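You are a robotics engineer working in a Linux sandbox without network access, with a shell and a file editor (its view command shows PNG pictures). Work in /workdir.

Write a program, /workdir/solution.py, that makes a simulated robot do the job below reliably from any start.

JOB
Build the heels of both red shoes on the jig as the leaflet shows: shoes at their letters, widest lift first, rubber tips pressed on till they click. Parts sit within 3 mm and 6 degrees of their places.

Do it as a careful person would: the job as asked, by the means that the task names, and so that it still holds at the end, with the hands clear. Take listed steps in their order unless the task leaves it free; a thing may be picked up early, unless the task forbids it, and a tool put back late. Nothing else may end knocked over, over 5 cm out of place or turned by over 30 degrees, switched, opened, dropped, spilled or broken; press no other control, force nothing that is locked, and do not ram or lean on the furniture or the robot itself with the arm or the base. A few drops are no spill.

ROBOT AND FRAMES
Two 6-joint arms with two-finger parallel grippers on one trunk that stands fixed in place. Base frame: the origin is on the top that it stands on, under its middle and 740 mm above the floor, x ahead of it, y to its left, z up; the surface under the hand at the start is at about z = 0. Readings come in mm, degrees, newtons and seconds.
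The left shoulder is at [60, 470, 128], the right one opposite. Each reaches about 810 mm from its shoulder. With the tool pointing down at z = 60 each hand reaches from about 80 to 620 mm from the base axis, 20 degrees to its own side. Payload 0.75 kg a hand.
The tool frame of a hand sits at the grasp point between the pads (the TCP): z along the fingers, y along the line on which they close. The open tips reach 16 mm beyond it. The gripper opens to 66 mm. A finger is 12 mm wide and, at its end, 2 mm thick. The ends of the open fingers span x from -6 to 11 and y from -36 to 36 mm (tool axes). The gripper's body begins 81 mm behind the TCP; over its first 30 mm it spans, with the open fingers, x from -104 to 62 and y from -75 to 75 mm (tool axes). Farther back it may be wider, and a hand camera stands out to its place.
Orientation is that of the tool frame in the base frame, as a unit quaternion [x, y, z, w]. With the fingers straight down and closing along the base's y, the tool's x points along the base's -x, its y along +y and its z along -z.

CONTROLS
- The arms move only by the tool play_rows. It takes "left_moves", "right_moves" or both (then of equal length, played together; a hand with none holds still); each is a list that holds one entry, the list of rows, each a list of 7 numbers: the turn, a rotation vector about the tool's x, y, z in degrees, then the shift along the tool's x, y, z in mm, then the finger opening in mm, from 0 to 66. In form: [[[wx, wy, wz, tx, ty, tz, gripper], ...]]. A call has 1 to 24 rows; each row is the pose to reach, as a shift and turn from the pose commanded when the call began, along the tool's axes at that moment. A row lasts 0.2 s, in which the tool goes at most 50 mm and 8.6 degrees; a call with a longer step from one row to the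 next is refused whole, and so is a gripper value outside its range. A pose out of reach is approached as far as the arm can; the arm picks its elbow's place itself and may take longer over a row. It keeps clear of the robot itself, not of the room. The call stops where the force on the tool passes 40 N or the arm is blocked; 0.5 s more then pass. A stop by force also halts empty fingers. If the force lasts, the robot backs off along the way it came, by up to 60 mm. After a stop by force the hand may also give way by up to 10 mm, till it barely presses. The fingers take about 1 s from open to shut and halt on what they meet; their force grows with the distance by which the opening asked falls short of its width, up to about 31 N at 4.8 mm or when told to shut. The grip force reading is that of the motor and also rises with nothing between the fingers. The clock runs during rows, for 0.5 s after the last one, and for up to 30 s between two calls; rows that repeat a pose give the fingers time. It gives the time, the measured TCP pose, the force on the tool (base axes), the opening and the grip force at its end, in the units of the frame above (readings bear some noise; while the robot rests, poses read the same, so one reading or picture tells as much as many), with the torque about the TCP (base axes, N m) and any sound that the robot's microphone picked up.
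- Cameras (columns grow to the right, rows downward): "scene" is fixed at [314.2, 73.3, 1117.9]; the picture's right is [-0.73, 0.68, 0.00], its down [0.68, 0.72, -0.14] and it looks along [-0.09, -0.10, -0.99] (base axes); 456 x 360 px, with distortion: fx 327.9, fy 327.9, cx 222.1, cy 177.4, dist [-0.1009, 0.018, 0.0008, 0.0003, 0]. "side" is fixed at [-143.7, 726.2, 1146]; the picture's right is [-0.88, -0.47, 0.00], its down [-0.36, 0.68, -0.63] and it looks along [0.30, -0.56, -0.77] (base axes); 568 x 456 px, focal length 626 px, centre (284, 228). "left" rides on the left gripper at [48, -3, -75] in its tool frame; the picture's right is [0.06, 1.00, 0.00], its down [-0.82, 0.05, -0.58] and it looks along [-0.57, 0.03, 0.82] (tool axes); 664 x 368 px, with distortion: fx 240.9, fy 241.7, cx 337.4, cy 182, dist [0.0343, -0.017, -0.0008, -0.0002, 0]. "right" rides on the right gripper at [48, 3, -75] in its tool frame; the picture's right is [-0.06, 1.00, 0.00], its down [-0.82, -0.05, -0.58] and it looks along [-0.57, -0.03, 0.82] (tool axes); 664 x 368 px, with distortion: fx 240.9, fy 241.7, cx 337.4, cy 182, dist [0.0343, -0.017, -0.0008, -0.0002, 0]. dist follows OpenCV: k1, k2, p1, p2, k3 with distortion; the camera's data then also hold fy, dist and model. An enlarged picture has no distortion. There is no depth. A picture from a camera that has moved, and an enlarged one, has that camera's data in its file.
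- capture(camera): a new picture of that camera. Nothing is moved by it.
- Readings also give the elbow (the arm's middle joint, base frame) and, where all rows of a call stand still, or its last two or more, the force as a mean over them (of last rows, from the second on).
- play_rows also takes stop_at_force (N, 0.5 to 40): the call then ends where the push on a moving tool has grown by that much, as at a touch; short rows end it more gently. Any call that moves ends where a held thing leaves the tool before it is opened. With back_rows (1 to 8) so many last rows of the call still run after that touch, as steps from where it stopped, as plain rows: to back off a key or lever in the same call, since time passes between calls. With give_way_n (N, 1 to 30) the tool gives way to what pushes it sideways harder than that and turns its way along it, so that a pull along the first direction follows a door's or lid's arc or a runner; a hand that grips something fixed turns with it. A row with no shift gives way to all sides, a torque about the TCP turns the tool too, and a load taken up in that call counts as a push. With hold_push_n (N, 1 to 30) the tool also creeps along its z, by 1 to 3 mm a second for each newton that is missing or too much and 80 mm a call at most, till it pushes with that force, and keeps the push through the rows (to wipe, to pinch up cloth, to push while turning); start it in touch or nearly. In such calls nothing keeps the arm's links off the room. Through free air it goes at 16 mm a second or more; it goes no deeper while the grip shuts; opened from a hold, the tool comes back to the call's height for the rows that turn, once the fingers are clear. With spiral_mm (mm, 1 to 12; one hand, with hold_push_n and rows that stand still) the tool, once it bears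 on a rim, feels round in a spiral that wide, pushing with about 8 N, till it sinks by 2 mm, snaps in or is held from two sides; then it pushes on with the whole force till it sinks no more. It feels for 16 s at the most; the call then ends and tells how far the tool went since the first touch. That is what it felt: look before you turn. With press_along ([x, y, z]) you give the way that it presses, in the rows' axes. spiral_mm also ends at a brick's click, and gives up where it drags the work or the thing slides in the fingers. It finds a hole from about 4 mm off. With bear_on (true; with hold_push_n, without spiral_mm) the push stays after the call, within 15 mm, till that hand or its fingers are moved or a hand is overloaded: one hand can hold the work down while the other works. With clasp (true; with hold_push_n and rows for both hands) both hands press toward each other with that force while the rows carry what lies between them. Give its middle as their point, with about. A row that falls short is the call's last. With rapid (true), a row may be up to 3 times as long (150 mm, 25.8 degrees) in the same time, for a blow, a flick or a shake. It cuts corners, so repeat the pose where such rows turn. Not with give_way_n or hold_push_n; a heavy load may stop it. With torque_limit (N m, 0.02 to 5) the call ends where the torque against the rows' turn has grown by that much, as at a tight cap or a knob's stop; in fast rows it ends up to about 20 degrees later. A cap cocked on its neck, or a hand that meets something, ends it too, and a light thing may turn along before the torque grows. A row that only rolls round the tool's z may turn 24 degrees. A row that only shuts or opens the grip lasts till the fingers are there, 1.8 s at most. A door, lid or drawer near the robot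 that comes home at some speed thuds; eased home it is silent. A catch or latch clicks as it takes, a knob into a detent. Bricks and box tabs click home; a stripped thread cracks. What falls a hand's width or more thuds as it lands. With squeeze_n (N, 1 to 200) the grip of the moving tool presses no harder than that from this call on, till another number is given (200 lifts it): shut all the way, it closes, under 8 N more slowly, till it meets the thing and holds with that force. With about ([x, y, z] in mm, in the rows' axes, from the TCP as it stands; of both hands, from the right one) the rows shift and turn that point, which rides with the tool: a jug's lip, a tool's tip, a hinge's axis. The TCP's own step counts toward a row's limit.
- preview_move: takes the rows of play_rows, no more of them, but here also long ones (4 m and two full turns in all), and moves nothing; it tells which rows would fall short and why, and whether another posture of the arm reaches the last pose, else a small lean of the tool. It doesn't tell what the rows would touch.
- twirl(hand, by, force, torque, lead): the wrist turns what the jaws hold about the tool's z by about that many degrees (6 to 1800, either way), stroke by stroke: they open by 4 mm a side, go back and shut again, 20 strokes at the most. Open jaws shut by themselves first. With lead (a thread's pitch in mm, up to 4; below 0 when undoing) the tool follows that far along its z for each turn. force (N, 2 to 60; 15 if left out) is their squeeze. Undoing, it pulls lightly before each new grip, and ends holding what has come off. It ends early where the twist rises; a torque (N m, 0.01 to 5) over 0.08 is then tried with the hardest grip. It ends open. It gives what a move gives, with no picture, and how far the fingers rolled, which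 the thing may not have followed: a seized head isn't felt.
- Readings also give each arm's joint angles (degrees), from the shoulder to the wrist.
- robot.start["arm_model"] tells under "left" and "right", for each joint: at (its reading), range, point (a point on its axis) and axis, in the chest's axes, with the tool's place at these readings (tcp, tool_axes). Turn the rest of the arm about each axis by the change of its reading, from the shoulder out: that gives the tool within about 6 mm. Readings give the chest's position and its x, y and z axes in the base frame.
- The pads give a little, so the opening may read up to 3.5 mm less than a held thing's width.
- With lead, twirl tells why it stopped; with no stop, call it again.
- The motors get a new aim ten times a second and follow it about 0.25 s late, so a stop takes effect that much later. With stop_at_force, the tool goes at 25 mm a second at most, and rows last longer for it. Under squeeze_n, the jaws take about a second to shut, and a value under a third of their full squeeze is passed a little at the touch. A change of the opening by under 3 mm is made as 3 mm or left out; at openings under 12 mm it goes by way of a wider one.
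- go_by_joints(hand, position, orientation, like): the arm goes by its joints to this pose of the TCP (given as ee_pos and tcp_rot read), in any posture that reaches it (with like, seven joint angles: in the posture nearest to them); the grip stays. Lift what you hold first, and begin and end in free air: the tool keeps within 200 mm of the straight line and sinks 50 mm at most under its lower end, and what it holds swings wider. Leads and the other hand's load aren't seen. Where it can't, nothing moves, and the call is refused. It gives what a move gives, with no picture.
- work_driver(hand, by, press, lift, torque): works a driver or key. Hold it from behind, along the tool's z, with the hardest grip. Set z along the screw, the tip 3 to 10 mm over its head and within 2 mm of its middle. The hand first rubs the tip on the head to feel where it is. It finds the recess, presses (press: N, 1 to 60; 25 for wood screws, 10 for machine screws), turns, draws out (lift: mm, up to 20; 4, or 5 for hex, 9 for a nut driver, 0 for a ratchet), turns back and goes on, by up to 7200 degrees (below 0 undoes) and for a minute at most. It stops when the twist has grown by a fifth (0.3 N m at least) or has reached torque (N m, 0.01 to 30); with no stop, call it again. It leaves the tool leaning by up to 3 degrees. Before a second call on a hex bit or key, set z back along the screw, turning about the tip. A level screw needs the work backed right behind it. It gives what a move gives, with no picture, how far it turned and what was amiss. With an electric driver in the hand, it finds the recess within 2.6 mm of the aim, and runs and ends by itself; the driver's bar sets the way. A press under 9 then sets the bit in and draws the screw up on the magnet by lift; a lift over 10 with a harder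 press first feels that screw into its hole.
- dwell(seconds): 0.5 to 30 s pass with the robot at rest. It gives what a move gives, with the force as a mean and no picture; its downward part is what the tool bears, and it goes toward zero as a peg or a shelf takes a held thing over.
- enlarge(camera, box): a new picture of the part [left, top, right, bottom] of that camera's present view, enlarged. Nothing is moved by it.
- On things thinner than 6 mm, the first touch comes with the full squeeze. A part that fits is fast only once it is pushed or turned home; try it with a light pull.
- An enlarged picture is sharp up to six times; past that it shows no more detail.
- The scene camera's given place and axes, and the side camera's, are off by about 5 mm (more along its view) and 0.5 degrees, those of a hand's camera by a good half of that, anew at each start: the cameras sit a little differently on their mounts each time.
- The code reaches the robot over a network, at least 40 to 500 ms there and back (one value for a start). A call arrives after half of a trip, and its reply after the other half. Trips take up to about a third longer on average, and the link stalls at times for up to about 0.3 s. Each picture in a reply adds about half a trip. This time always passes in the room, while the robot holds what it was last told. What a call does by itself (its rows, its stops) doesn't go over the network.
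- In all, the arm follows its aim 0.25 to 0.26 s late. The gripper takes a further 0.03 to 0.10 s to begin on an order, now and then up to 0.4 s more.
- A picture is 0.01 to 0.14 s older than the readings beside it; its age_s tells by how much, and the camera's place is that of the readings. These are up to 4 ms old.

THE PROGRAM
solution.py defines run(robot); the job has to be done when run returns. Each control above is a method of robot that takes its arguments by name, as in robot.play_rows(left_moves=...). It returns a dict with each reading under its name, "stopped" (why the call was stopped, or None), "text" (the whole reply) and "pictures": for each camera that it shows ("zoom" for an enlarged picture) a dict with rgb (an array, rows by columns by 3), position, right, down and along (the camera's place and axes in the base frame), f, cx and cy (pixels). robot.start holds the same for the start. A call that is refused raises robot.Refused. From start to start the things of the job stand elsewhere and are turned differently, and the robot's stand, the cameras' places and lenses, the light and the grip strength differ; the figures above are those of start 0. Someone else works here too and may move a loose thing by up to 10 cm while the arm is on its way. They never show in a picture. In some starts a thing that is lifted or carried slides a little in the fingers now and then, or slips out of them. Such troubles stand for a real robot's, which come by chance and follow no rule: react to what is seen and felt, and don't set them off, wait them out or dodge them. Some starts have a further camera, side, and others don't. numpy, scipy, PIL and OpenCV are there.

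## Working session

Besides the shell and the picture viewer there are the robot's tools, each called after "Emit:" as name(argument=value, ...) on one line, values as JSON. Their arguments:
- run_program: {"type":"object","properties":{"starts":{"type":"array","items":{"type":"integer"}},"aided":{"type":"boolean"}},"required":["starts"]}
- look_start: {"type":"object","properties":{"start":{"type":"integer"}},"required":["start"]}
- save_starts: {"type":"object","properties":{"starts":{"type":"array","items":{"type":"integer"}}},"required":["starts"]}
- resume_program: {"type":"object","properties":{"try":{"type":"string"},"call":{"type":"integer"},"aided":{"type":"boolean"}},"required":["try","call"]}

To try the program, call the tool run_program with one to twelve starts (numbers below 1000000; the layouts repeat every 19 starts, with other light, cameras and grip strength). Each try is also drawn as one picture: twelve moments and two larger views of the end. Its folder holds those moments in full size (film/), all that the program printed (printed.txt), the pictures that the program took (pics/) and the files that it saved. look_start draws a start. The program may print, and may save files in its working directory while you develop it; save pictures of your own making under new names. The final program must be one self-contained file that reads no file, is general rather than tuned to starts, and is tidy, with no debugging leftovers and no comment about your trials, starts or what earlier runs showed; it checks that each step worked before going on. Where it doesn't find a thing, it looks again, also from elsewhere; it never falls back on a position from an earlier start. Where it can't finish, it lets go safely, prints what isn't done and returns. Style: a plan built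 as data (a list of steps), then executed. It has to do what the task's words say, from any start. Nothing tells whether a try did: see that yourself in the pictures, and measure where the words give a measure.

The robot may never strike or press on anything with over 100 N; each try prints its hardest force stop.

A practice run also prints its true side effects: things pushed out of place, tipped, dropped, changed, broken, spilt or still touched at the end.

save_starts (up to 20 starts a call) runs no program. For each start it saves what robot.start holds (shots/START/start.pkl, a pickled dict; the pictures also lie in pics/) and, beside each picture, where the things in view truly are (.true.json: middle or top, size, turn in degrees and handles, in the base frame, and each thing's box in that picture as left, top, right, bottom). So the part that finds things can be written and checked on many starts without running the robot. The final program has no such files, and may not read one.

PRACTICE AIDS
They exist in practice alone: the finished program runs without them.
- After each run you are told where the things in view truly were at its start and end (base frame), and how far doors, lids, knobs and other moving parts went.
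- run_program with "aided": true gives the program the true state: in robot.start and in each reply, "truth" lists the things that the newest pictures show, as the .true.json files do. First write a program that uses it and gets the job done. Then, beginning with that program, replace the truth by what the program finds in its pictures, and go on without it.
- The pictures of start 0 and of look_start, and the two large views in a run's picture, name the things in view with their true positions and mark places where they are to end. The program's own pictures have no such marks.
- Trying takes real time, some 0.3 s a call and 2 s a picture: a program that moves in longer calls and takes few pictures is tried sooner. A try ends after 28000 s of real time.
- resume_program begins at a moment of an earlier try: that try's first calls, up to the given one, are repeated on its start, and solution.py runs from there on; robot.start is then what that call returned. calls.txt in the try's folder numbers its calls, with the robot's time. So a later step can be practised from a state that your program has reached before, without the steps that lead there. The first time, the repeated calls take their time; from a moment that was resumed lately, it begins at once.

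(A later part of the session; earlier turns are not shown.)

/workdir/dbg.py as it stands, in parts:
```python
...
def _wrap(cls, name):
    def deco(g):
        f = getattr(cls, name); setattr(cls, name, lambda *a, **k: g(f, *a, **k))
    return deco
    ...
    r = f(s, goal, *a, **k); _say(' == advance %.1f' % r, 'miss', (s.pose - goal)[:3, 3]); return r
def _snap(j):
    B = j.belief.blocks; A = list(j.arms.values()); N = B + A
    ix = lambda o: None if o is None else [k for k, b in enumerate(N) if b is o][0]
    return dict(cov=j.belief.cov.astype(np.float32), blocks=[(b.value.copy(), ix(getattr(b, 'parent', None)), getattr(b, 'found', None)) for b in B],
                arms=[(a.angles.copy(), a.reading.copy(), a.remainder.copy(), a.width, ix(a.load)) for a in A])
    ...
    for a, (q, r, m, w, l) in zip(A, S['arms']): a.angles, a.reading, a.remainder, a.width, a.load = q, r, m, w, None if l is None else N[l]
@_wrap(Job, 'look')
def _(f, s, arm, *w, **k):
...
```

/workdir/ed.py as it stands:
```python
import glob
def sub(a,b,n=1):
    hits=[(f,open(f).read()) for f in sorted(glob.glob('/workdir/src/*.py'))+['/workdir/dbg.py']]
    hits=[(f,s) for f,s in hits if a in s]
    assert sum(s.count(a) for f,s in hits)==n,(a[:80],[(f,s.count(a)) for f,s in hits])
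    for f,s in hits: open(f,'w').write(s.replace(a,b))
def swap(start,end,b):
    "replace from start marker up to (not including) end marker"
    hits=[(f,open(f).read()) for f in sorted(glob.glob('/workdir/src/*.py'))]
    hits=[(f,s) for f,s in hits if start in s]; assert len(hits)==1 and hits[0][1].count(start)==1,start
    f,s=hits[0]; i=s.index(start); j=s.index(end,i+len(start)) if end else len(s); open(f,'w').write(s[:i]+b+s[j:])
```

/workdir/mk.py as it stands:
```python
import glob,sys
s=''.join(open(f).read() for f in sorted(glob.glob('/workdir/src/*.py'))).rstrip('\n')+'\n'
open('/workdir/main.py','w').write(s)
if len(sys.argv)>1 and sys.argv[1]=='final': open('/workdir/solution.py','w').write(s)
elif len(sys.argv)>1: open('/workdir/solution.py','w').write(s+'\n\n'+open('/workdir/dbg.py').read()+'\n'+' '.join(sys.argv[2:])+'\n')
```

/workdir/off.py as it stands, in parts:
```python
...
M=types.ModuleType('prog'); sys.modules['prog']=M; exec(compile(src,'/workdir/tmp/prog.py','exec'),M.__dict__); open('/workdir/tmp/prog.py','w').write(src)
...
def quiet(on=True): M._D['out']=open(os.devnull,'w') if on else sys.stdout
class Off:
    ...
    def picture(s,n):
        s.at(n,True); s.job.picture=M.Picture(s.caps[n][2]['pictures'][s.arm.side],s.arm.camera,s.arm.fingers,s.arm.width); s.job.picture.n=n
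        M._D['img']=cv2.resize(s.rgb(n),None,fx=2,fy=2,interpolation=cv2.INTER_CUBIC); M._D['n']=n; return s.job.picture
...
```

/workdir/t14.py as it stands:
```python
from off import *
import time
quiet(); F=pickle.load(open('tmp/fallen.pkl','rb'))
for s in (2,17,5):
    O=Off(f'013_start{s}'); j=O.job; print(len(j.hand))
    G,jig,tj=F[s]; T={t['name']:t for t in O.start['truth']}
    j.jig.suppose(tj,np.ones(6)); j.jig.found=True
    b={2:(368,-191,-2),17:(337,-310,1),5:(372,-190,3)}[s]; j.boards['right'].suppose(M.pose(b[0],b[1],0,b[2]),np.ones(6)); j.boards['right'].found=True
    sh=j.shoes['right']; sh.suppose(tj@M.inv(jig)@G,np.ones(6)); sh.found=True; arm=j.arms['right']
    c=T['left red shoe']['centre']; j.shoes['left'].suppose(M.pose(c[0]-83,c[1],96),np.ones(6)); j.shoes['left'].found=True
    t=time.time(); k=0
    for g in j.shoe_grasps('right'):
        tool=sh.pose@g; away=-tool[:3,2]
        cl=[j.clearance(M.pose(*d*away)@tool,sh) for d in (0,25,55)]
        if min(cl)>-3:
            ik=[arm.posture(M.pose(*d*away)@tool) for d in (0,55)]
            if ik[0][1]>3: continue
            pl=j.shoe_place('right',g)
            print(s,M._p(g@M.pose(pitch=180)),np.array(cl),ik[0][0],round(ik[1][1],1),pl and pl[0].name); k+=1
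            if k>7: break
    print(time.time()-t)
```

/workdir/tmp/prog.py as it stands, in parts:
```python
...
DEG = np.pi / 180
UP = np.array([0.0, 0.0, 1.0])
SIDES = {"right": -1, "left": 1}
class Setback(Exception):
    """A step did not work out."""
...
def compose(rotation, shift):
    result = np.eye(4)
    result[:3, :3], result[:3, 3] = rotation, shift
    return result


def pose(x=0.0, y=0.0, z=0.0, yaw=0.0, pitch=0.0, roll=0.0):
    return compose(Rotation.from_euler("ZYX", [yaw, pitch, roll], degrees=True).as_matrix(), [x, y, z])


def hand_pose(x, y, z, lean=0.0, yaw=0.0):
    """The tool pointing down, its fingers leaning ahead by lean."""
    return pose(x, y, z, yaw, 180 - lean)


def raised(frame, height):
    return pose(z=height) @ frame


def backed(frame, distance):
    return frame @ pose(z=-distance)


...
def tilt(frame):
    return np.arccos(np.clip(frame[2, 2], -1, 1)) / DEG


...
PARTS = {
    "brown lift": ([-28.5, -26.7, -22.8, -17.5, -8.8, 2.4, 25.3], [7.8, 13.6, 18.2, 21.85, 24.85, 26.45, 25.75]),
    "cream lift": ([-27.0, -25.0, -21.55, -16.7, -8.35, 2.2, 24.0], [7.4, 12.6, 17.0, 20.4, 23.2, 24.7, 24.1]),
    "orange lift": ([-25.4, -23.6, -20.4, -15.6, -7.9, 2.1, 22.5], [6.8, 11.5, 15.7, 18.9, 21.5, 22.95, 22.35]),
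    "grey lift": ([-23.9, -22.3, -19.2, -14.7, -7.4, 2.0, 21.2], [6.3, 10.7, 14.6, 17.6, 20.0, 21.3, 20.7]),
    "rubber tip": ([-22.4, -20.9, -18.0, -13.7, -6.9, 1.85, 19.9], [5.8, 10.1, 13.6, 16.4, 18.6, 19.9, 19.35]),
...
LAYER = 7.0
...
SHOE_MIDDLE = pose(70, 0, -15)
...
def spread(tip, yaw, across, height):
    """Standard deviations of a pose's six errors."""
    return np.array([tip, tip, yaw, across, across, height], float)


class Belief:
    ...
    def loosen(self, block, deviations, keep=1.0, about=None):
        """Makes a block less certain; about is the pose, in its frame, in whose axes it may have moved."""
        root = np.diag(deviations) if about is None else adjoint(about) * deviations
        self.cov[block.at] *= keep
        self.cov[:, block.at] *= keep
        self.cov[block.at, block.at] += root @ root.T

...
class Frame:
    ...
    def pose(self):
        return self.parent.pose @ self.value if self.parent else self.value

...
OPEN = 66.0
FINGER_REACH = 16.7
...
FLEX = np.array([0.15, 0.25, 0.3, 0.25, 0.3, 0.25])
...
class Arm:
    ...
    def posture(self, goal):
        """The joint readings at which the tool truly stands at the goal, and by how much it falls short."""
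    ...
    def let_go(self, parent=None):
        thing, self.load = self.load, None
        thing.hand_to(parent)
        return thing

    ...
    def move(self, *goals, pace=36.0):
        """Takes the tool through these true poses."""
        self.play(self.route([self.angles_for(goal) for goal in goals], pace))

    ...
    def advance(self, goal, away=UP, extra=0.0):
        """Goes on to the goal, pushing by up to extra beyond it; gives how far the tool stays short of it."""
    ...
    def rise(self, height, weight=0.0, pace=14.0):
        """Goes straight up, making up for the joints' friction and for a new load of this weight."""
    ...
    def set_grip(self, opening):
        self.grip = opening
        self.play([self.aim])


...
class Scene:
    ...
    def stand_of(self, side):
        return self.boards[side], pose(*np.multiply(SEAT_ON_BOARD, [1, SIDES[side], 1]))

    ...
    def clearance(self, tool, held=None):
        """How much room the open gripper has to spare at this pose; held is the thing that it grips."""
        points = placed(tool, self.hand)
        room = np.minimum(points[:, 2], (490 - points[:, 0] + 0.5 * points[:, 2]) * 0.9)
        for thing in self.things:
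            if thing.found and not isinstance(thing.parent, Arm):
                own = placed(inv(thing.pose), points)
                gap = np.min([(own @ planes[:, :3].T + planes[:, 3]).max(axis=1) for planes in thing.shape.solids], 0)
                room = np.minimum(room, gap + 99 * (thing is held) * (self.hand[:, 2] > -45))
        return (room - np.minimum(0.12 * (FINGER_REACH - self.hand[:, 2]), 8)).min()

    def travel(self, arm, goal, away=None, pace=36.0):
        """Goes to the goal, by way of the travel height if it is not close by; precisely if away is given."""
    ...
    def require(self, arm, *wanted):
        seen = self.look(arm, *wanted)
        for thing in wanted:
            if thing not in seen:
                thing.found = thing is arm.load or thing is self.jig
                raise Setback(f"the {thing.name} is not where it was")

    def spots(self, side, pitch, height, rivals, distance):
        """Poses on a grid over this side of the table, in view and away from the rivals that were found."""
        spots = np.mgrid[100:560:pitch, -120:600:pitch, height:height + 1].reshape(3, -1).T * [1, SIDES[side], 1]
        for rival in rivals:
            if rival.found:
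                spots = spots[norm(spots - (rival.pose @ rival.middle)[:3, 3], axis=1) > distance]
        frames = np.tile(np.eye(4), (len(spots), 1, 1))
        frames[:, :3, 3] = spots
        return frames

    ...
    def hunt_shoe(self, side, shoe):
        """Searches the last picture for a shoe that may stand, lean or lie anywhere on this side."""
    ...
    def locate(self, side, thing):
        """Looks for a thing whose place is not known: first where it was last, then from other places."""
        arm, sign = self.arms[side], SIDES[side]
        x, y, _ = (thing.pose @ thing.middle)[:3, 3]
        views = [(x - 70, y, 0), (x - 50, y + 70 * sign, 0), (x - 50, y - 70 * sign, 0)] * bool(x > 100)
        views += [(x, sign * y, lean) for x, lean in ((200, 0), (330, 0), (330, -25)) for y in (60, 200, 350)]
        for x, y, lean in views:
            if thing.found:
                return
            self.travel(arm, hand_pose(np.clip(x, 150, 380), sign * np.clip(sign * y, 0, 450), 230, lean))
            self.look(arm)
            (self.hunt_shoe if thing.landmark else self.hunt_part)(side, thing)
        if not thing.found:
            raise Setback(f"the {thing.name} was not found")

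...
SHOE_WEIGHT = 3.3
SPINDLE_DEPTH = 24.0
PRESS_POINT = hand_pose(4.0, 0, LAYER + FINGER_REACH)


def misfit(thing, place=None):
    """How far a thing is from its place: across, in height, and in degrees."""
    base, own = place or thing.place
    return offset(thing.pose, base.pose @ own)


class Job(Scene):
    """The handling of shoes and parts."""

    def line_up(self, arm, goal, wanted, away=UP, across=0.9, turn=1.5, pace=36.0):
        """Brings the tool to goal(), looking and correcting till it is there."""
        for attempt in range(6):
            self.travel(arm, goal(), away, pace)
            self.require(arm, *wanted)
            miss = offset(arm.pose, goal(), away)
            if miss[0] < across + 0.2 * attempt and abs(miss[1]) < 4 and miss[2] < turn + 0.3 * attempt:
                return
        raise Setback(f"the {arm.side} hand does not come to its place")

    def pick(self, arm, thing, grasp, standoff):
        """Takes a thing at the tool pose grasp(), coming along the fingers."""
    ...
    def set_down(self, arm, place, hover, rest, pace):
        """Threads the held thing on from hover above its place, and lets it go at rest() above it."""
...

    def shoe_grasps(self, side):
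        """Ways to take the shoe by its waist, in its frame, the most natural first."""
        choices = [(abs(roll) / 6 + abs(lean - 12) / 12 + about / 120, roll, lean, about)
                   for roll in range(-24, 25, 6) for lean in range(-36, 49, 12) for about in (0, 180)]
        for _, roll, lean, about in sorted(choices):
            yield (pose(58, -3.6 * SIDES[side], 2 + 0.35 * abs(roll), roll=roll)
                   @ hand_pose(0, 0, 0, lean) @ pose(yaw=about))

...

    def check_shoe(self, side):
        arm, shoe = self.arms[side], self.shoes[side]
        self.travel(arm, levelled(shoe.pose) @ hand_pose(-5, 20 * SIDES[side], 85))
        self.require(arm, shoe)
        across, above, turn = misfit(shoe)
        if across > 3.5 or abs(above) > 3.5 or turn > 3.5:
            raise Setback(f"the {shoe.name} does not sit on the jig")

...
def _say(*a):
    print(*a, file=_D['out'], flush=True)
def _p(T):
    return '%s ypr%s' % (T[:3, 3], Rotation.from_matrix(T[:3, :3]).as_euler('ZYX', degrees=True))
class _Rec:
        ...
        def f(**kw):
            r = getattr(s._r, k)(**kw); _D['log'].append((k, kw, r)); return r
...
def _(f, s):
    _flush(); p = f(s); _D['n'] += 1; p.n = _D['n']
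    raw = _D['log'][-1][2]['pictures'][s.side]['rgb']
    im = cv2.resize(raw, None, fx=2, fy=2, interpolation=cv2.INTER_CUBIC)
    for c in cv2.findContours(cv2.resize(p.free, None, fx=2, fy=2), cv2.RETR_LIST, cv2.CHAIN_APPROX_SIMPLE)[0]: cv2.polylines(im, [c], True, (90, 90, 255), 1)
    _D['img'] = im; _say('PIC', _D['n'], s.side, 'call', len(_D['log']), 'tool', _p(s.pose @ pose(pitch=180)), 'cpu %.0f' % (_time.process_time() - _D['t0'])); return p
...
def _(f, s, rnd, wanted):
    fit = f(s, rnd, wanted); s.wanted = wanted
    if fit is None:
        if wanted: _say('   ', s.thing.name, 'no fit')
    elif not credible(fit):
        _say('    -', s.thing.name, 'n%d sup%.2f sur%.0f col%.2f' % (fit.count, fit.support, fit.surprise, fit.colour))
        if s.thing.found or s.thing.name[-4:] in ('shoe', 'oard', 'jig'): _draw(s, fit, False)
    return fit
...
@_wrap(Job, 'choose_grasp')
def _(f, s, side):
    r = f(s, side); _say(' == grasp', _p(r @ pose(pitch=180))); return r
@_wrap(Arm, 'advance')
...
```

View /workdir/tmp/a.png

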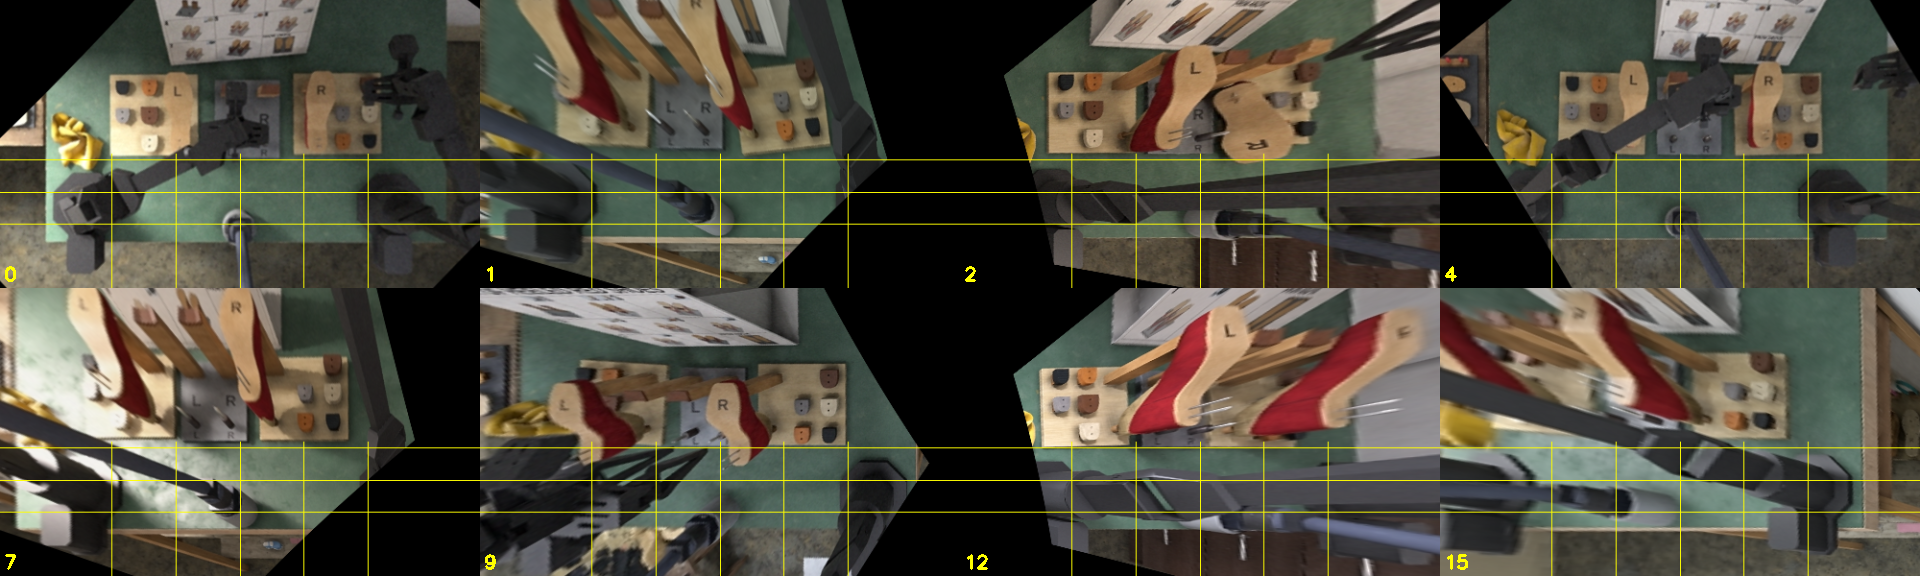

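```bash
cd /workdir && python - <<'E'
from ed import *
sub('''        room = np.minimum(points[:, 2], (490 - points[:, 0] + 0.5 * points[:, 2]) * 0.9)
''','''        table, leaflet, trunk = points[:, 2], 0.9 * (490 - points[:, 0]) + 0.45 * points[:, 2], norm(points[:, :2], axis=1)
        room = np.min([table, leaflet, trunk - 65], axis=0)
''')
E
cat > t17.py <<'E'
exec(open('t14.py').read().split("    t=time.time()")[0].replace('(2,17,5)','(2,17)')+'''
    src=sh.pose.copy()
    def flank(m,about): return M.pose(85.5,0,-6,pitch=-31)@M.pose(roll=-90+m)@M.pose(z=8)@M.hand_pose(0,0,0,0,about)
    for m in (0,10,20):
      for about in (0,180):
        t=src@flank(m,about); print(s,'flank',m,about,M._p(t@M.pose(pitch=180)),np.round([j.clearance(M.backed(t,d),sh) for d in (0,25,55)]),arm.posture(t))
    if s==17:
     for R in (68,-68):
      for yaw in range(0,360,30):
        sh.value=M.pose(100,-190,30,yaw,3,R)@M.inv(M.SHOE_MIDDLE); o=[]
        for m in (12,18):
          g=M.pose(58,3.6,2+.35*m,roll=-m*np.sign(R))@M.hand_pose(0,0,0,12); t=sh.pose@g; q=arm.posture(t)
          o.append('%s %s %.0f'%(np.round([j.clearance(M.backed(t,d),sh) for d in (0,25,55)]),np.round(q[0]),q[1]))
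        print(R,yaw,*o)
''')
E
python t17.py | sed 's/  */ /g; s/\. / /g; s/\.\]/]/g'
```

```text
2418
2 flank 0 0 [294.3 -68.7 47.5] ypr[-175.8 -8.3 -20.5] [-5 8 36] (array([ 51.4, 22 , 98.4, 25.2, 52.3, -145.5]), np.float64(0.0001152778528729506))
2 flank 0 180 [294.3 -68.7 47.5] ypr[ 4.2 8.3 20.5] [-4 9 37] (array([51.4, 22 , 98.3, 25.2, 52.4, 34.4]), np.float64(2.5219292451282782e-05))
2 flank 10 0 [294.2 -67.3 47.8] ypr[-175.8 -8.3 -10.5] [-3 15 44] (array([ 54.3, 25.6, 90.2, 14.8, 62.1, -135.9]), np.float64(9.230042223488451e-05))
2 flank 10 180 [294.2 -67.3 47.8] ypr[ 4.2 8.3 10.5] [-3 16 44] (array([54.3, 25.7, 90.1, 14.9, 62.2, 44.1]), np.float64(7.41919950896702e-05))
2 flank 20 0 [294.1 -66 48 ] ypr[-175.8 -8.3 -0.5] [-3 21 37] (array([ 57 , 30.4, 81.3, 7.2, 73 , -129.6]), np.float64(7.475098473774722e-05))
2 flank 20 180 [294.1 -66 48 ] ypr[4.2 8.3 0.5] [-3 22 37] (array([57 , 30.5, 81.2, 7.3, 73.1, 50.4]), np.float64(4.034101048459677e-05))
2418
17 flank 0 0 [ 249.1 -157.4 44.6] ypr[174.2 -5 -25.6] [ 2 12 29] (array([ 49 , 3 , 128.9, 33.9, 34 , -150.3]), np.float64(0.00015530728817039123))
17 flank 0 180 [ 249.1 -157.4 44.6] ypr[-5.8 5 25.6] [ 2 14 30] (array([ 49 , 3 , 128.8, 34 , 34.1, 29.7]), np.float64(6.382096909418593e-05))
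17 flank 10 0 [ 249.3 -156.1 45.1] ypr[174.2 -5 -15.6] [ 8 18 38] (array([ 52.3, 5.9, 121.8, 18.1, 42.9, -133.7]), np.float64(8.767334785634496e-05))
17 flank 10 180 [ 249.3 -156.1 45.1] ypr[-5.8 5 15.6] [ 8 19 39] (array([ 52.2, 5.9, 121.8, 18.2, 43 , 46.2]), np.float64(0.00011065025853369999))
17 flank 20 0 [ 249.5 -154.7 45.3] ypr[174.2 -5 -5.6] [12 22 37] (array([ 55.2, 10 , 114.4, 8.7, 53.4, -123.9]), np.float64(2.358923192722305e-05))
17 flank 20 180 [ 249.5 -154.7 45.3] ypr[-5.8 5 5.6] [13 24 37] (array([ 55.2, 10.1, 114.3, 8.8, 53.5, 56 ]), np.float64(1.1727309645484344e-05))
68 0 [ 3 16 33] [ 81 -14 172 173 34 -87] 6 [ 4 20 39] [ 82 -19 169 173 19 -86] 6
68 30 [ 3 16 33] [ 48 -6 165 105 48 -70] 0 [ 4 20 39] [ 52 -12 164 98 39 -58] 0
68 60 [ 3 15 29] [ 41 6 147 67 63 -64] 0 [ 4 20 36] [ 43 2 147 64 59 -58] 0
68 90 [ 0 -1 6] [ 47 17 127 47 78 -64] 0 [ 4 6 17] [ 48 14 128 44 74 -62] 0
68 120 [-1 11 16] [ 56 27 109 31 93 -69] 0 [ 4 18 19] [ 57 23 111 30 88 -69] 0
68 150 [-1 4 -3] [ 67 34 96 17 104 -79] 0 [ 4 11 7] [ 68 30 98 16 99 -80] 0
68 180 [-34 -41 -41] [ 79 37 90 1 109 -93] 0 [-30 -39 -40] [ 79 33 92 2 104 -94] 0
68 210 [-72 -72 -72] [ 91 36 92 -14 107 -108] 0 [-72 -73 -71] [ 91 32 95 -13 102 -109] 0
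68 240 [-55 -55 -54] [ 103 30 103 -29 97 -119] 0 [-55 -59 -58] [ 102 27 105 -26 93 -122] 0
68 270 [ 3 16 21] [ 113 22 119 -43 83 -126] 0 [ 4 20 20] [ 112 18 120 -40 79 -130] 0
68 300 [ 3 16 33] [ 121 11 138 -61 68 -127] 0 [ 4 20 39] [ 119 8 138 -57 64 -134] 0
68 330 [ 3 16 33] [ 122 -1 158 -89 53 -123] 0 [ 4 20 39] [ 119 -5 156 -82 47 -135] 0
-68 0 [-70 -70 -68] [ 91 37 91 -10 107 85] 0 [-70 -72 -72] [ 91 33 94 -10 102 86] 0
-68 30 [-58 -57 -57] [103 31 102 -25 98 73] 0 [-58 -56 -56] [102 28 104 -23 93 74] 0
-68 60 [-28 -28 -28] [113 23 118 -39 85 66] 0 [-26 -28 -28] [112 19 120 -37 80 65] 0
-68 90 [-4 10 26] [122 13 138 -57 70 65] 0 [-3 13 33] [120 9 138 -54 65 61] 0
-68 120 [-4 10 26] [123 1 157 -85 55 69] 0 [-3 13 33] [119 -4 157 -80 49 61] 0
-68 150 [-4 10 26] [ 96 -9 172 -149 41 84] 0 [-3 13 33] [ 93 -16 170 -144 27 76] 0
-68 180 [-4 10 26] [ 48 -4 166 113 47 115] 0 [-3 13 33] [ 51 -10 164 104 39 129] 0
-68 210 [-6 6 21] [ 40 7 147 72 61 124] 0 [-3 13 28] [ 43 3 147 67 57 133] 0
-68 240 [-7 -8 -1] [ 46 18 127 50 75 126] 0 [-3 1 10] [ 48 15 128 47 72 131] 0
-68 270 [-4 5 19] [ 56 28 109 35 90 122] 0 [-3 12 23] [ 57 24 111 32 86 125] 0
-68 300 [-4 5 -5] [ 67 35 96 21 102 113] 0 [-3 11 6] [ 68 31 98 19 98 115] 0
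-68 330 [-4 10 11] [ 79 38 89 6 109 100] 0 [-3 13 11] [ 79 35 92 5 104 101] 0
```

```bash
cd /workdir && python - <<'E'
from ed import *
swap('''    def shoe_grasps(self, side):''','''    def check_shoe(''','''    def room_for(self, arm, tool, away, held):
        """The least clearance on the way in to this tool pose from the side away; none if out of reach."""
        poses = [pose(*distance * away) @ tool for distance in (0, 25, 55)]
        room = min(self.clearance(each, held) for each in poses)
        return room if room > TIGHTEST and all(arm.posture(each)[1] < 1 for each in poses[::2]) else -np.inf

    def shoe_place(self, side, grasp):
        """Where a shoe held this way can go: the jig, or else its stand to be taken anew."""
        for base, own in (self.shoes[side].place, self.stand_of(side)):
            if self.room_for(self.arms[side], base.pose @ own @ grasp, UP, self.shoes[side]) > -2:
                return base, own
        return None

    def choose_grasp(self, side, grasps, leads_on):
        """The least awkward of these grasps of the shoe, given the room around it."""
        arm, shoe = self.arms[side], self.shoes[side]
        least, best = np.inf, None
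        for awkward, grasp in sorted(grasps, key=lambda choice: choice[0]):
            if awkward < least:
                tool = shoe.pose @ grasp
                awkward += 0.6 * max(0, 2 - self.room_for(arm, tool, -tool[:3, 2], shoe))
                if awkward < least and leads_on(grasp):
                    least, best = awkward, grasp
        if best is None:
            raise Setback(f"the {shoe.name} lies where the hand cannot take it")
        return best

    def lay_out(self, side):
        """Takes a shoe that lies on its side by sole and instep, and lays it where its waist can be reached."""
        arm, shoe, sign = self.arms[side], self.shoes[side], SIDES[side]
        facing = shoe.pose[:3, 2]
        spun = pose(yaw=-30 * sign - np.arctan2(facing[1], facing[0]) / DEG) @ compose(shoe.pose[:3, :3], 0)
        landing = pose(*np.multiply(LANDING, [1, sign, 1])) @ spun @ inv(SHOE_MIDDLE)
        grasp = self.choose_grasp(side, instep_grasps(side, np.sign(shoe.pose[2, 1])),
                                  lambda choice: self.room_for(arm, landing @ choice, UP, shoe) > TIGHTEST)
        self.pick(arm, shoe, lambda: shoe.pose @ grasp, 50)
        arm.rise(70, SHOE_WEIGHT)
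        self.travel(arm, raised(landing @ grasp, 35), UP, 20)
        arm.advance(landing @ grasp, extra=3)
        arm.let_go()
        arm.set_grip(OPEN)
        arm.move(backed(arm.pose, 70))
        shoe.found = False

    def mount_shoe(self, side):
        arm, shoe = self.arms[side], self.shoes[side]
        if not arm.load:
            self.locate(side, shoe)
            off_landing = norm((shoe.pose @ SHOE_MIDDLE)[:3, 3] * [1, SIDES[side], 1] - LANDING) > 70
            if tilt(shoe.pose) > 48 and off_landing:
                self.lay_out(side)
                self.locate(side, shoe)
            grasp = self.choose_grasp(side, waist_grasps(side), lambda choice: self.shoe_place(side, choice))
            self.pick(arm, shoe, lambda: shoe.pose @ grasp, 32)
            arm.rise(70, SHOE_WEIGHT)
            self.belief.loosen(self.boards[side], spread(0, 1.5, 4, 0))
            self.belief.loosen(arm.flex, FLEX)
        self.require(arm, shoe)
        place = self.shoe_place(side, inv(shoe.value)) or shoe.place
        self.set_down(arm, place, SPINDLE_DEPTH + 7, lambda: -1, 20)

''')
sub('''PRESS_POINT = hand_pose(4.0, 0, LAYER + FINGER_REACH)

''','''PRESS_POINT = hand_pose(4.0, 0, LAYER + FINGER_REACH)
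# The least clearance accepted; it is counted beyond a margin of up to 8 mm.
TIGHTEST = -6.0
# The middle of a shoe that lies on the free table behind the left board.
LANDING = (100.0, 215.0, 28.0)


def waist_grasps(side):
    """Tool poses that take a shoe by its waist from the side of the sole, each with its awkwardness."""
    return [(abs(roll) / 8 + abs(lean - 12) / 12 + about / 60,
             pose(58, -3.6 * SIDES[side], 2 + 0.35 * abs(roll), roll=roll) @ hand_pose(0, 0, 0, lean) @ pose(yaw=about))
            for roll in range(-24, 25, 6) for lean in range(-36, 49, 12) for about in (0, 180)]


def instep_grasps(side, up):
    """Tool poses that take a shoe by sole and instep; up is the sign of its y axis that points upward."""
    instep = pose(85.5, -3.0 * SIDES[side], -6, pitch=-31)
    return [(roll / 12 + abs(lean) / 12 + about / 180,
             instep @ pose(z=0.2 * roll, roll=up * (roll - 90)) @ hand_pose(0, 0, 6, lean) @ pose(yaw=about))
            for roll in (0, 6, 12, 18) for lean in range(-24, 25, 12) for about in (0, 180)]

''')
sub('''        views = [(x - 70, y, 0), (x - 50, y + 70 * sign, 0), (x - 50, y - 70 * sign, 0)] * bool(x > 100)
''','''        views = [(x - 50, y, 0), (x - 30, y - 70 * sign, 0), (x - 30, y + 70 * sign, 0)] * bool(x or y)
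''')
sub('''np.clip(x, 150, 380)''','''np.clip(x, 110, 380)''')
sub('''np.mgrid[100:560:pitch''','''np.mgrid[40:560:pitch''')
sub('''def _(f, s, side):
    r = f(s, side); _say(' == grasp\'''','''def _(f, s, *a):
    r = f(s, *a); _say(' == grasp\'''')
E
python mk.py dev; cat > t18.py <<'E'
from off import *
import time
for s in (2,17,5):
    O=Off(f'013_start{s}')
    for n in (0,1,2,4,5,6,7,8,9,10,11,12):
        quiet(); O.picture(n); j=O.job; sh=j.shoes['right']; sh.found=False; t=time.time()
        r=j.hunt_shoe('right',sh); tj=M.pose(330,{17:-25}.get(s,75))
        print(s,n,r,M._p(tj@M.inv(j.jig.pose)@sh.pose) if r else '','%.1fs'%(time.time()-t))
E
python t18.py
```

```text
2 0 True [ 402.8 -294.5   42.6] ypr[-138.5   -2.2   69.3] 5.4s
2 1 False  5.3s
2 2 False  4.8s
2 4 True [ 363.9 -251.4   48.3] ypr[-139.3    2.1   66.5] 4.8s
2 5 True [ 446.8 -279.5   44.6] ypr[176.1  -5.1  68.2] 4.5s
2 6 True [ 436.7 -415.6   54.1] ypr[124.8   3.4  63.9] 4.6s
2 7 True [ 382.1 -412.9   41.6] ypr[88.9  1.9 58.2] 4.6s
2 8 True [ 372.4 -249.6   42.6] ypr[-139.   -12.3   57.6] 5.1s
2 9 True [ 370.  -269.9   55.6] ypr[-102.7   -1.    65.5] 4.4s
2 10 True [ 286.1 -284.8   59.9] ypr[-59.9   0.7  71.5] 4.6s
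2 11 False  4.8s
2 12 False  5.2s
17 0 True [ 348.5 -391.7   44.8] ypr[-153.3   -1.9   61.5] 5.4s
17 1 False  5.0s
17 2 False  5.0s
17 4 True [ 373.8 -261.6   51. ] ypr[-150.6    5.7   63.8] 4.9s
17 5 True [ 458.5 -303.9   52.9] ypr[160.7   6.8  68. ] 4.9s
17 6 False  4.5s
17 7 True [ 388.  -399.1   47.5] ypr[86.3  3.4 59.8] 4.8s
17 8 True [ 404.7 -247.1   48.6] ypr[-151.3   -7.2   58.9] 4.8s
17 9 True [ 395.4 -257.4   62.1] ypr[-113.6    5.    63.4] 4.6s
17 10 True [ 318.3 -274.    64.8] ypr[-70.8   6.3  71.1] 5.1s
17 11 False  4.7s
17 12 False  4.8s
5 0 True [ 305.7 -389.2   97.9] ypr[16.  31.4 24.3] 4.6s
5 1 False  5.4s
5 2 True [ 252.3 -297.9   95.2] ypr[12.9 24.6 24.6] 5.2s
5 4 True [ 266.4 -347.9   96.5] ypr[17.1 28.  25.5] 4.4s
5 5 True [ 297.3 -280.7  113. ] ypr[-33.4  35.3  15.5] 4.6s
5 6 True [ 329.1 -260.3  124.8] ypr[-82.   26.3   6. ] 4.7s
5 7 True [ 358.9 -257.4  122.5] ypr[-120.8   18.6   11.7] 5.2s
5 8 True [ 310.5 -363.1  123.4] ypr[16.8 43.6 21.6] 4.7s
5 9 False  4.6s
5 10 False  4.8s
5 11 True [ 265.4 -359.5  130.8] ypr[15.9 11.4 19. ] 4.7s
5 12 False  5.4s
```

```bash
cd /workdir && python - <<'E'
s=open('dbg.py').read()
i=s.index('def _snap(j):'); k=s.index("@_wrap(Job, 'look')")
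s=s[:i]+'''def _named(j):
    N = {t.name: t for t in j.things}
    for d, a in j.arms.items(): N.update({d + ' ' + k: getattr(a, k) for k in ('stand', 'bias', 'flex', 'camera', 'fingers')}); N[d] = a
    return N
def _snap(j):
    I = {id(v): k for k, v in _named(j).items()}; ix = lambda o: None if o is None else I[id(o)]; B = j.belief.blocks
    return dict(cov=j.belief.cov.astype(np.float32), names=[ix(b) for b in B], blocks=[(b.value.copy(), ix(getattr(b, 'parent', None)), getattr(b, 'found', None)) for b in B],
                arms={d: (a.angles.copy(), a.reading.copy(), a.remainder.copy(), a.width, ix(a.load)) for d, a in j.arms.items()})
def _restore(j, S):
    N = _named(j); N[None] = None; names = S.get('names')
    if not names:
        LR = ('left', 'right'); names = [d + ' ' + k for d in LR for k in ('stand', 'bias', 'flex', 'camera', 'fingers')] + ['jig'] + [d + ' ' + k for k in ('board', 'shoe') for d in LR] + [d + ' ' + k for d in LR for k in PARTS]
        N.update({i: N[k] for i, k in enumerate(names + list(LR))}); S = dict(S, arms=dict(zip(LR, S['arms'])))
    at = np.concatenate([np.arange(N[k].at.start, N[k].at.stop) for k in names]); j.belief.cov = np.eye(len(j.belief.cov)); j.belief.cov[np.ix_(at, at)] = S['cov']
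    for k, (v, p, f) in zip(names, S['blocks']):
        b = N[k]; b.value = v.copy()
        if isinstance(b, Frame): b.parent = N[p]
        if f is not None: b.found = f
    for d, (q, r, m, w, l) in S['arms'].items(): a = N[d]; a.angles, a.reading, a.remainder, a.width, a.load = q, r, m, w, N[l]
'''+s[k:]
open('dbg.py','w').write(s)
E
sed -i 's/for n in (0,1,2,4,5,6,7,8,9,10,11,12)/for n in (0,1,2,4,5,6,8,9,10,12)/' t18.py; python t18.py | sed 's/  */ /g'
```

```text
2 0 True [360.5 -14.9 47.5] ypr[-147. 2.4 68.2] 3.9s
2 1 False 3.2s
2 2 True [360.7 -16.7 49.5] ypr[-147.3 3. 68.1] 3.4s
2 4 True [360.7 -16.3 47.7] ypr[-147.2 2.9 68. ] 3.4s
2 5 True [360.1 -16.2 46.5] ypr[-147.1 2.4 68.4] 3.6s
2 6 False 3.8s
2 8 True [361.6 -14.8 45.9] ypr[-146.9 2.8 68.1] 3.8s
2 9 True [361.1 -13.7 47. ] ypr[-147. 2.4 68.5] 3.3s
2 10 True [361.8 -14.2 45.4] ypr[-147. 2.3 68.4] 3.4s
2 12 True [361.9 -14.9 47. ] ypr[-147. 3.2 68.2] 3.7s
17 0 True [ 323.5 -115.8 52.8] ypr[-158.1 7.2 65.8] 3.7s
17 1 False 3.5s
17 2 False 3.2s
17 4 True [ 323. -117.5 52.4] ypr[-157.7 8.3 65.4] 3.1s
17 5 True [241.3 110.3 103.9] ypr[12.7 -0.1 -1.6] 3.0s
17 6 True [258.6 127.9 105. ] ypr[ 3.5 0.4 -2.3] 3.2s
17 8 True [ 324.2 -117.1 51.3] ypr[-157.6 8.4 65.4] 3.7s
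17 9 True [ 324. -116.5 51.4] ypr[-157.8 7.9 65.5] 3.3s
17 10 True [ 324.8 -116.4 51.4] ypr[-157.5 7.8 65.5] 3.4s
17 12 True [ 324.7 -118. 53.4] ypr[-157.8 8.7 65.4] 3.7s
5 0 True [ 241.3 -108.6 94.9] ypr[ 9.9 27. 24.5] 3.3s
5 1 True [ 242. -107.2 91.1] ypr[ 8.9 26.2 23.6] 3.6s
5 2 True [ 241.7 -108.6 92.9] ypr[10. 26.4 24.8] 3.5s
5 4 True [ 241.5 -110.1 94.3] ypr[10.1 26.8 24.9] 3.1s
5 5 True [ 244.6 -107.3 94.8] ypr[ 9.6 25.9 24.1] 3.5s
5 6 False 3.3s
5 8 True [ 240.2 -110.2 94.7] ypr[ 9.9 26.9 24.8] 3.8s
5 9 True [ 246. -105.3 93.3] ypr[ 6.2 30.4 23.1] 3.2s
5 10 True [ 246.8 -108.1 92.1] ypr[ 8.6 29.4 22.5] 3.2s
5 12 True [ 243.1 -108.1 91.8] ypr[10.2 26.9 24.8] 3.9s
```

```bash
cd /workdir && python - <<'E'
from ed import *
sub('''        spots = np.mgrid[40:560:pitch, -120:600:pitch, height:height + 1].reshape(3, -1).T * [1, SIDES[side], 1]
''','''        spots = np.mgrid[40:560:pitch, -100:560:pitch, height:height + 1].reshape(3, -1).T * [1, SIDES[side], 1]
        spots = spots + self.jig.pose[:3, 3] * [0, 1, 0]
''')
E
python mk.py dev
```

```text
(no output)
```

Emit:
run_program(starts=[17,1], aided=true)

```text
start 17: the program ran to its end; ended at 149 s after 62 calls; force stops 0; side effects: heel shoe r is still touched; picture: runs/015_start17/film.png
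truly, at the start (base frame, mm): heeling jig middle [330.0, -25.0, 59.0], turned -90.0 degrees; left red shoe middle [346.0, 168.0, 73.0], turned 3.0 degrees; brown heel lift middle [339.0, 267.0, 20.0], turned 3.0 degrees; cream heel lift middle [254.0, 262.0, 20.0], turned 3.0 degrees; orange heel lift middle [424.0, 271.0, 20.0], turned 3.0 degrees; grey heel lift middle [335.0, 348.0, 20.0], turned 3.0 degrees; right red shoe middle [257.0, -166.0, 29.0], turned -158.0 degrees; brown heel lift middle [421.0, -403.0, 20.0], turned 1.0 degrees; cream heel lift middle [336.0, -404.0, 20.0], turned 1.0 degrees; orange heel lift middle [250.0, -323.0, 20.0], turned 1.0 degrees; grey heel lift middle [335.0, -322.0, 20.0], turned 1.0 degrees; rubber heel tip middle [420.0, 353.0, 20.0], turned 3.0 degrees; rubber heel tip middle [252.0, -405.0, 20.0], turned 1.0 degrees; right heel parts board middle [337.0, -310.0, 51.0], turned -89.0 degrees; duster middle [264.0, 505.0, 19.0], its own corners [[333.0, 550.0, 1.0], [312.0, 476.0, 18.0], [174.0, 454.0, 1.0], [177.0, 536.0, 11.0]], 24% lying open; cork filler middle [425.0, 699.0, 20.0], turned -90.0 degrees
truly, at the end (base frame, mm): heeling jig middle [330.0, -25.0, 59.0], turned -90.0 degrees; left red shoe middle [346.0, 168.0, 73.0], turned 3.0 degrees; brown heel lift middle [339.0, 267.0, 20.0], turned 3.0 degrees; cream heel lift middle [254.0, 262.0, 20.0], turned 3.0 degrees; orange heel lift middle [424.0, 271.0, 20.0], turned 3.0 degrees; grey heel lift middle [335.0, 348.0, 20.0], turned 3.0 degrees; right red shoe middle [89.0, -204.0, 93.0], turned 118.0 degrees; brown heel lift middle [421.0, -403.0, 20.0], turned 1.0 degrees; cream heel lift middle [336.0, -404.0, 20.0], turned 1.0 degrees; orange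 heel lift middle [250.0, -323.0, 20.0], turned 1.0 degrees; grey heel lift middle [335.0, -322.0, 20.0], turned 1.0 degrees; rubber heel tip middle [420.0, 353.0, 20.0], turned 3.0 degrees; rubber heel tip middle [252.0, -405.0, 20.0], turned 1.0 degrees; left heel parts board middle [342.0, 255.0, 51.0], turned -87.0 degrees; right heel parts board middle [337.0, -310.0, 51.0], turned -89.0 degrees; duster middle [264.0, 505.0, 19.0], its own corners [[333.0, 550.0, 1.0], [312.0, 476.0, 18.0], [174.0, 454.0, 1.0], [177.0, 536.0, 11.0]], 24% lying open
^^^^^^
  File "solution.py", line 997, in require
    seen = self.look(arm, *wanted)
  File "solution.py", line 1385, in <lambda>
    f = getattr(cls, name); setattr(cls, name, lambda *a, **k: g(f, *a, **k))
                                                               ~^^^^^^^^^^^^
  File "solution.py", line 1458, in _
    try: return f(s, arm, *w, **k)
                ~^^^^^^^^^^^^^^^^^
  File "solution.py", line 972, in look
    seen += [arm.load] * self.see(arm.load, True)
            ~~~~~~~~~~~^~~~~~~~~~~~~~~~~~~~~~~~~~
TypeError: can't multiply sequence by non-int of type 'numpy.bool'

start 1: the program ran to its end; ended at 68 s after 32 calls; force stops 0; side effects: heel shoe r is still touched; picture: runs/015_start1/film.png
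truly, at the start (base frame, mm): heeling jig middle [330.0, 75.0, 59.0], turned -90.0 degrees; left red shoe middle [343.0, 246.0, 73.0], turned -2.0 degrees; brown heel lift middle [345.0, 345.0, 20.0], turned -2.0 degrees; cream heel lift middle [260.0, 349.0, 20.0], turned -2.0 degrees; orange heel lift middle [430.0, 342.0, 20.0], turned -2.0 degrees; grey heel lift middle [349.0, 427.0, 20.0], turned -2.0 degrees; right red shoe middle [327.0, -114.0, 73.0], turned 7.0 degrees; brown heel lift middle [432.0, -283.0, 20.0], turned 7.0 degrees; cream heel lift middle [348.0, -294.0, 20.0], turned 7.0 degrees; orange heel lift middle [253.0, -223.0, 20.0], turned 7.0 degrees; grey heel lift middle [338.0, -212.0, 20.0], turned 7.0 degrees; rubber heel tip middle [434.0, 424.0, 20.0], turned -2.0 degrees; rubber heel tip middle [264.0, -304.0, 20.0], turned 7.0 degrees; right heel parts board middle [338.0, -200.0, 51.0], turned -83.0 degrees; left heel parts board middle [347.0, 333.0, 51.0], turned -92.0 degrees; leaflet middle [614.0, -9.0, 133.0], turned -94.0 degrees
truly, at the end (base frame, mm): heeling jig middle [330.0, 75.0, 59.0], turned -90.0 degrees; left red shoe middle [343.0, 246.0, 73.0], turned -2.0 degrees; brown heel lift middle [345.0, 345.0, 20.0], turned -2.0 degrees; cream heel lift middle [260.0, 349.0, 20.0], turned -2.0 degrees; orange heel lift middle [430.0, 342.0, 20.0], turned -2.0 degrees; grey heel lift middle [349.0, 427.0, 20.0], turned -2.0 degrees; right red shoe middle [328.0, -113.0, 140.0], turned 7.0 degrees; brown heel lift middle [432.0, -283.0, 20.0], turned 7.0 degrees; cream heel lift middle [348.0, -294.0, 20.0], turned 7.0 degrees; orange heel lift middle [253.0, -223.0, 20.0], turned 7.0 degrees; grey heel lift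 middle [338.0, -212.0, 20.0], turned 7.0 degrees; rubber heel tip middle [434.0, 424.0, 20.0], turned -2.0 degrees; rubber heel tip middle [264.0, -304.0, 20.0], turned 7.0 degrees; right heel parts board middle [338.0, -200.0, 51.0], turned -83.0 degrees; left heel parts board middle [347.0, 333.0, 51.0], turned -92.0 degrees; duster middle [264.0, 605.0, 19.0], its own corners [[333.0, 650.0, 1.0], [312.0, 576.0, 18.0], [174.0, 554.0, 1.0], [177.0, 636.0, 11.0]], 24% lying open
^^^^^^
  File "solution.py", line 997, in require
    seen = self.look(arm, *wanted)
  File "solution.py", line 1385, in <lambda>
    f = getattr(cls, name); setattr(cls, name, lambda *a, **k: g(f, *a, **k))
                                                               ~^^^^^^^^^^^^
  File "solution.py", line 1458, in _
    try: return f(s, arm, *w, **k)
                ~^^^^^^^^^^^^^^^^^
  File "solution.py", line 972, in look
    seen += [arm.load] * self.see(arm.load, True)
            ~~~~~~~~~~~^~~~~~~~~~~~~~~~~~~~~~~~~~
TypeError: can't multiply sequence by non-int of type 'numpy.bool'
```

```bash
cd /workdir; cat > st.sh <<'E'
#!/bin/bash
# st.sh RUN : steps and setbacks, compact
for f in /workdir/runs/$1*/trace.txt; do echo "## $f"; grep -E '^(STEP|SETBACK|Traceback|  File|[A-Za-z]*Error)' $f | sed 's/STEP //; s/ the / /g; s/ shoe on jig//; s/ on \(left\|right\) shoe/ \1/; s/ call /@/; s/SETBACK/!!/; s/put //' | cut -c1-110 | tr '\n' ';'; echo; done
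E
chmod +x st.sh; ./st.sh 015
```

```text
## /workdir/runs/015_start1/trace.txt
clear right hand@1;clear left hand@2;find things on left@3;find things on right@13;set right@23;Traceback (most recent@last):;  File "solution.py", line 1472, in run;  File "solution.py", line 1359, in run;  File "solution.py", line 1347, in carry_out;  File "solution.py", line 1466, in g;  File "solution.py", line 1258, in mount_shoe;  File "solution.py", line 997, in require;  File "solution.py", line 1385, in <lambda>;  File "solution.py", line 1458, in _;  File "solution.py", line 972, in look;TypeError: can't multiply sequence by non-int of type 'numpy.bool';
## /workdir/runs/015_start17/trace.txt
clear right hand@0;clear left hand@1;find things on left@2;find things on right@12;set right@22;Traceback (most recent@last):;  File "solution.py", line 1472, in run;  File "solution.py", line 1359, in run;  File "solution.py", line 1347, in carry_out;  File "solution.py", line 1466, in g;  File "solution.py", line 1258, in mount_shoe;  File "solution.py", line 997, in require;  File "solution.py", line 1385, in <lambda>;  File "solution.py", line 1458, in _;  File "solution.py", line 972, in look;TypeError: can't multiply sequence by non-int of type 'numpy.bool';
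```

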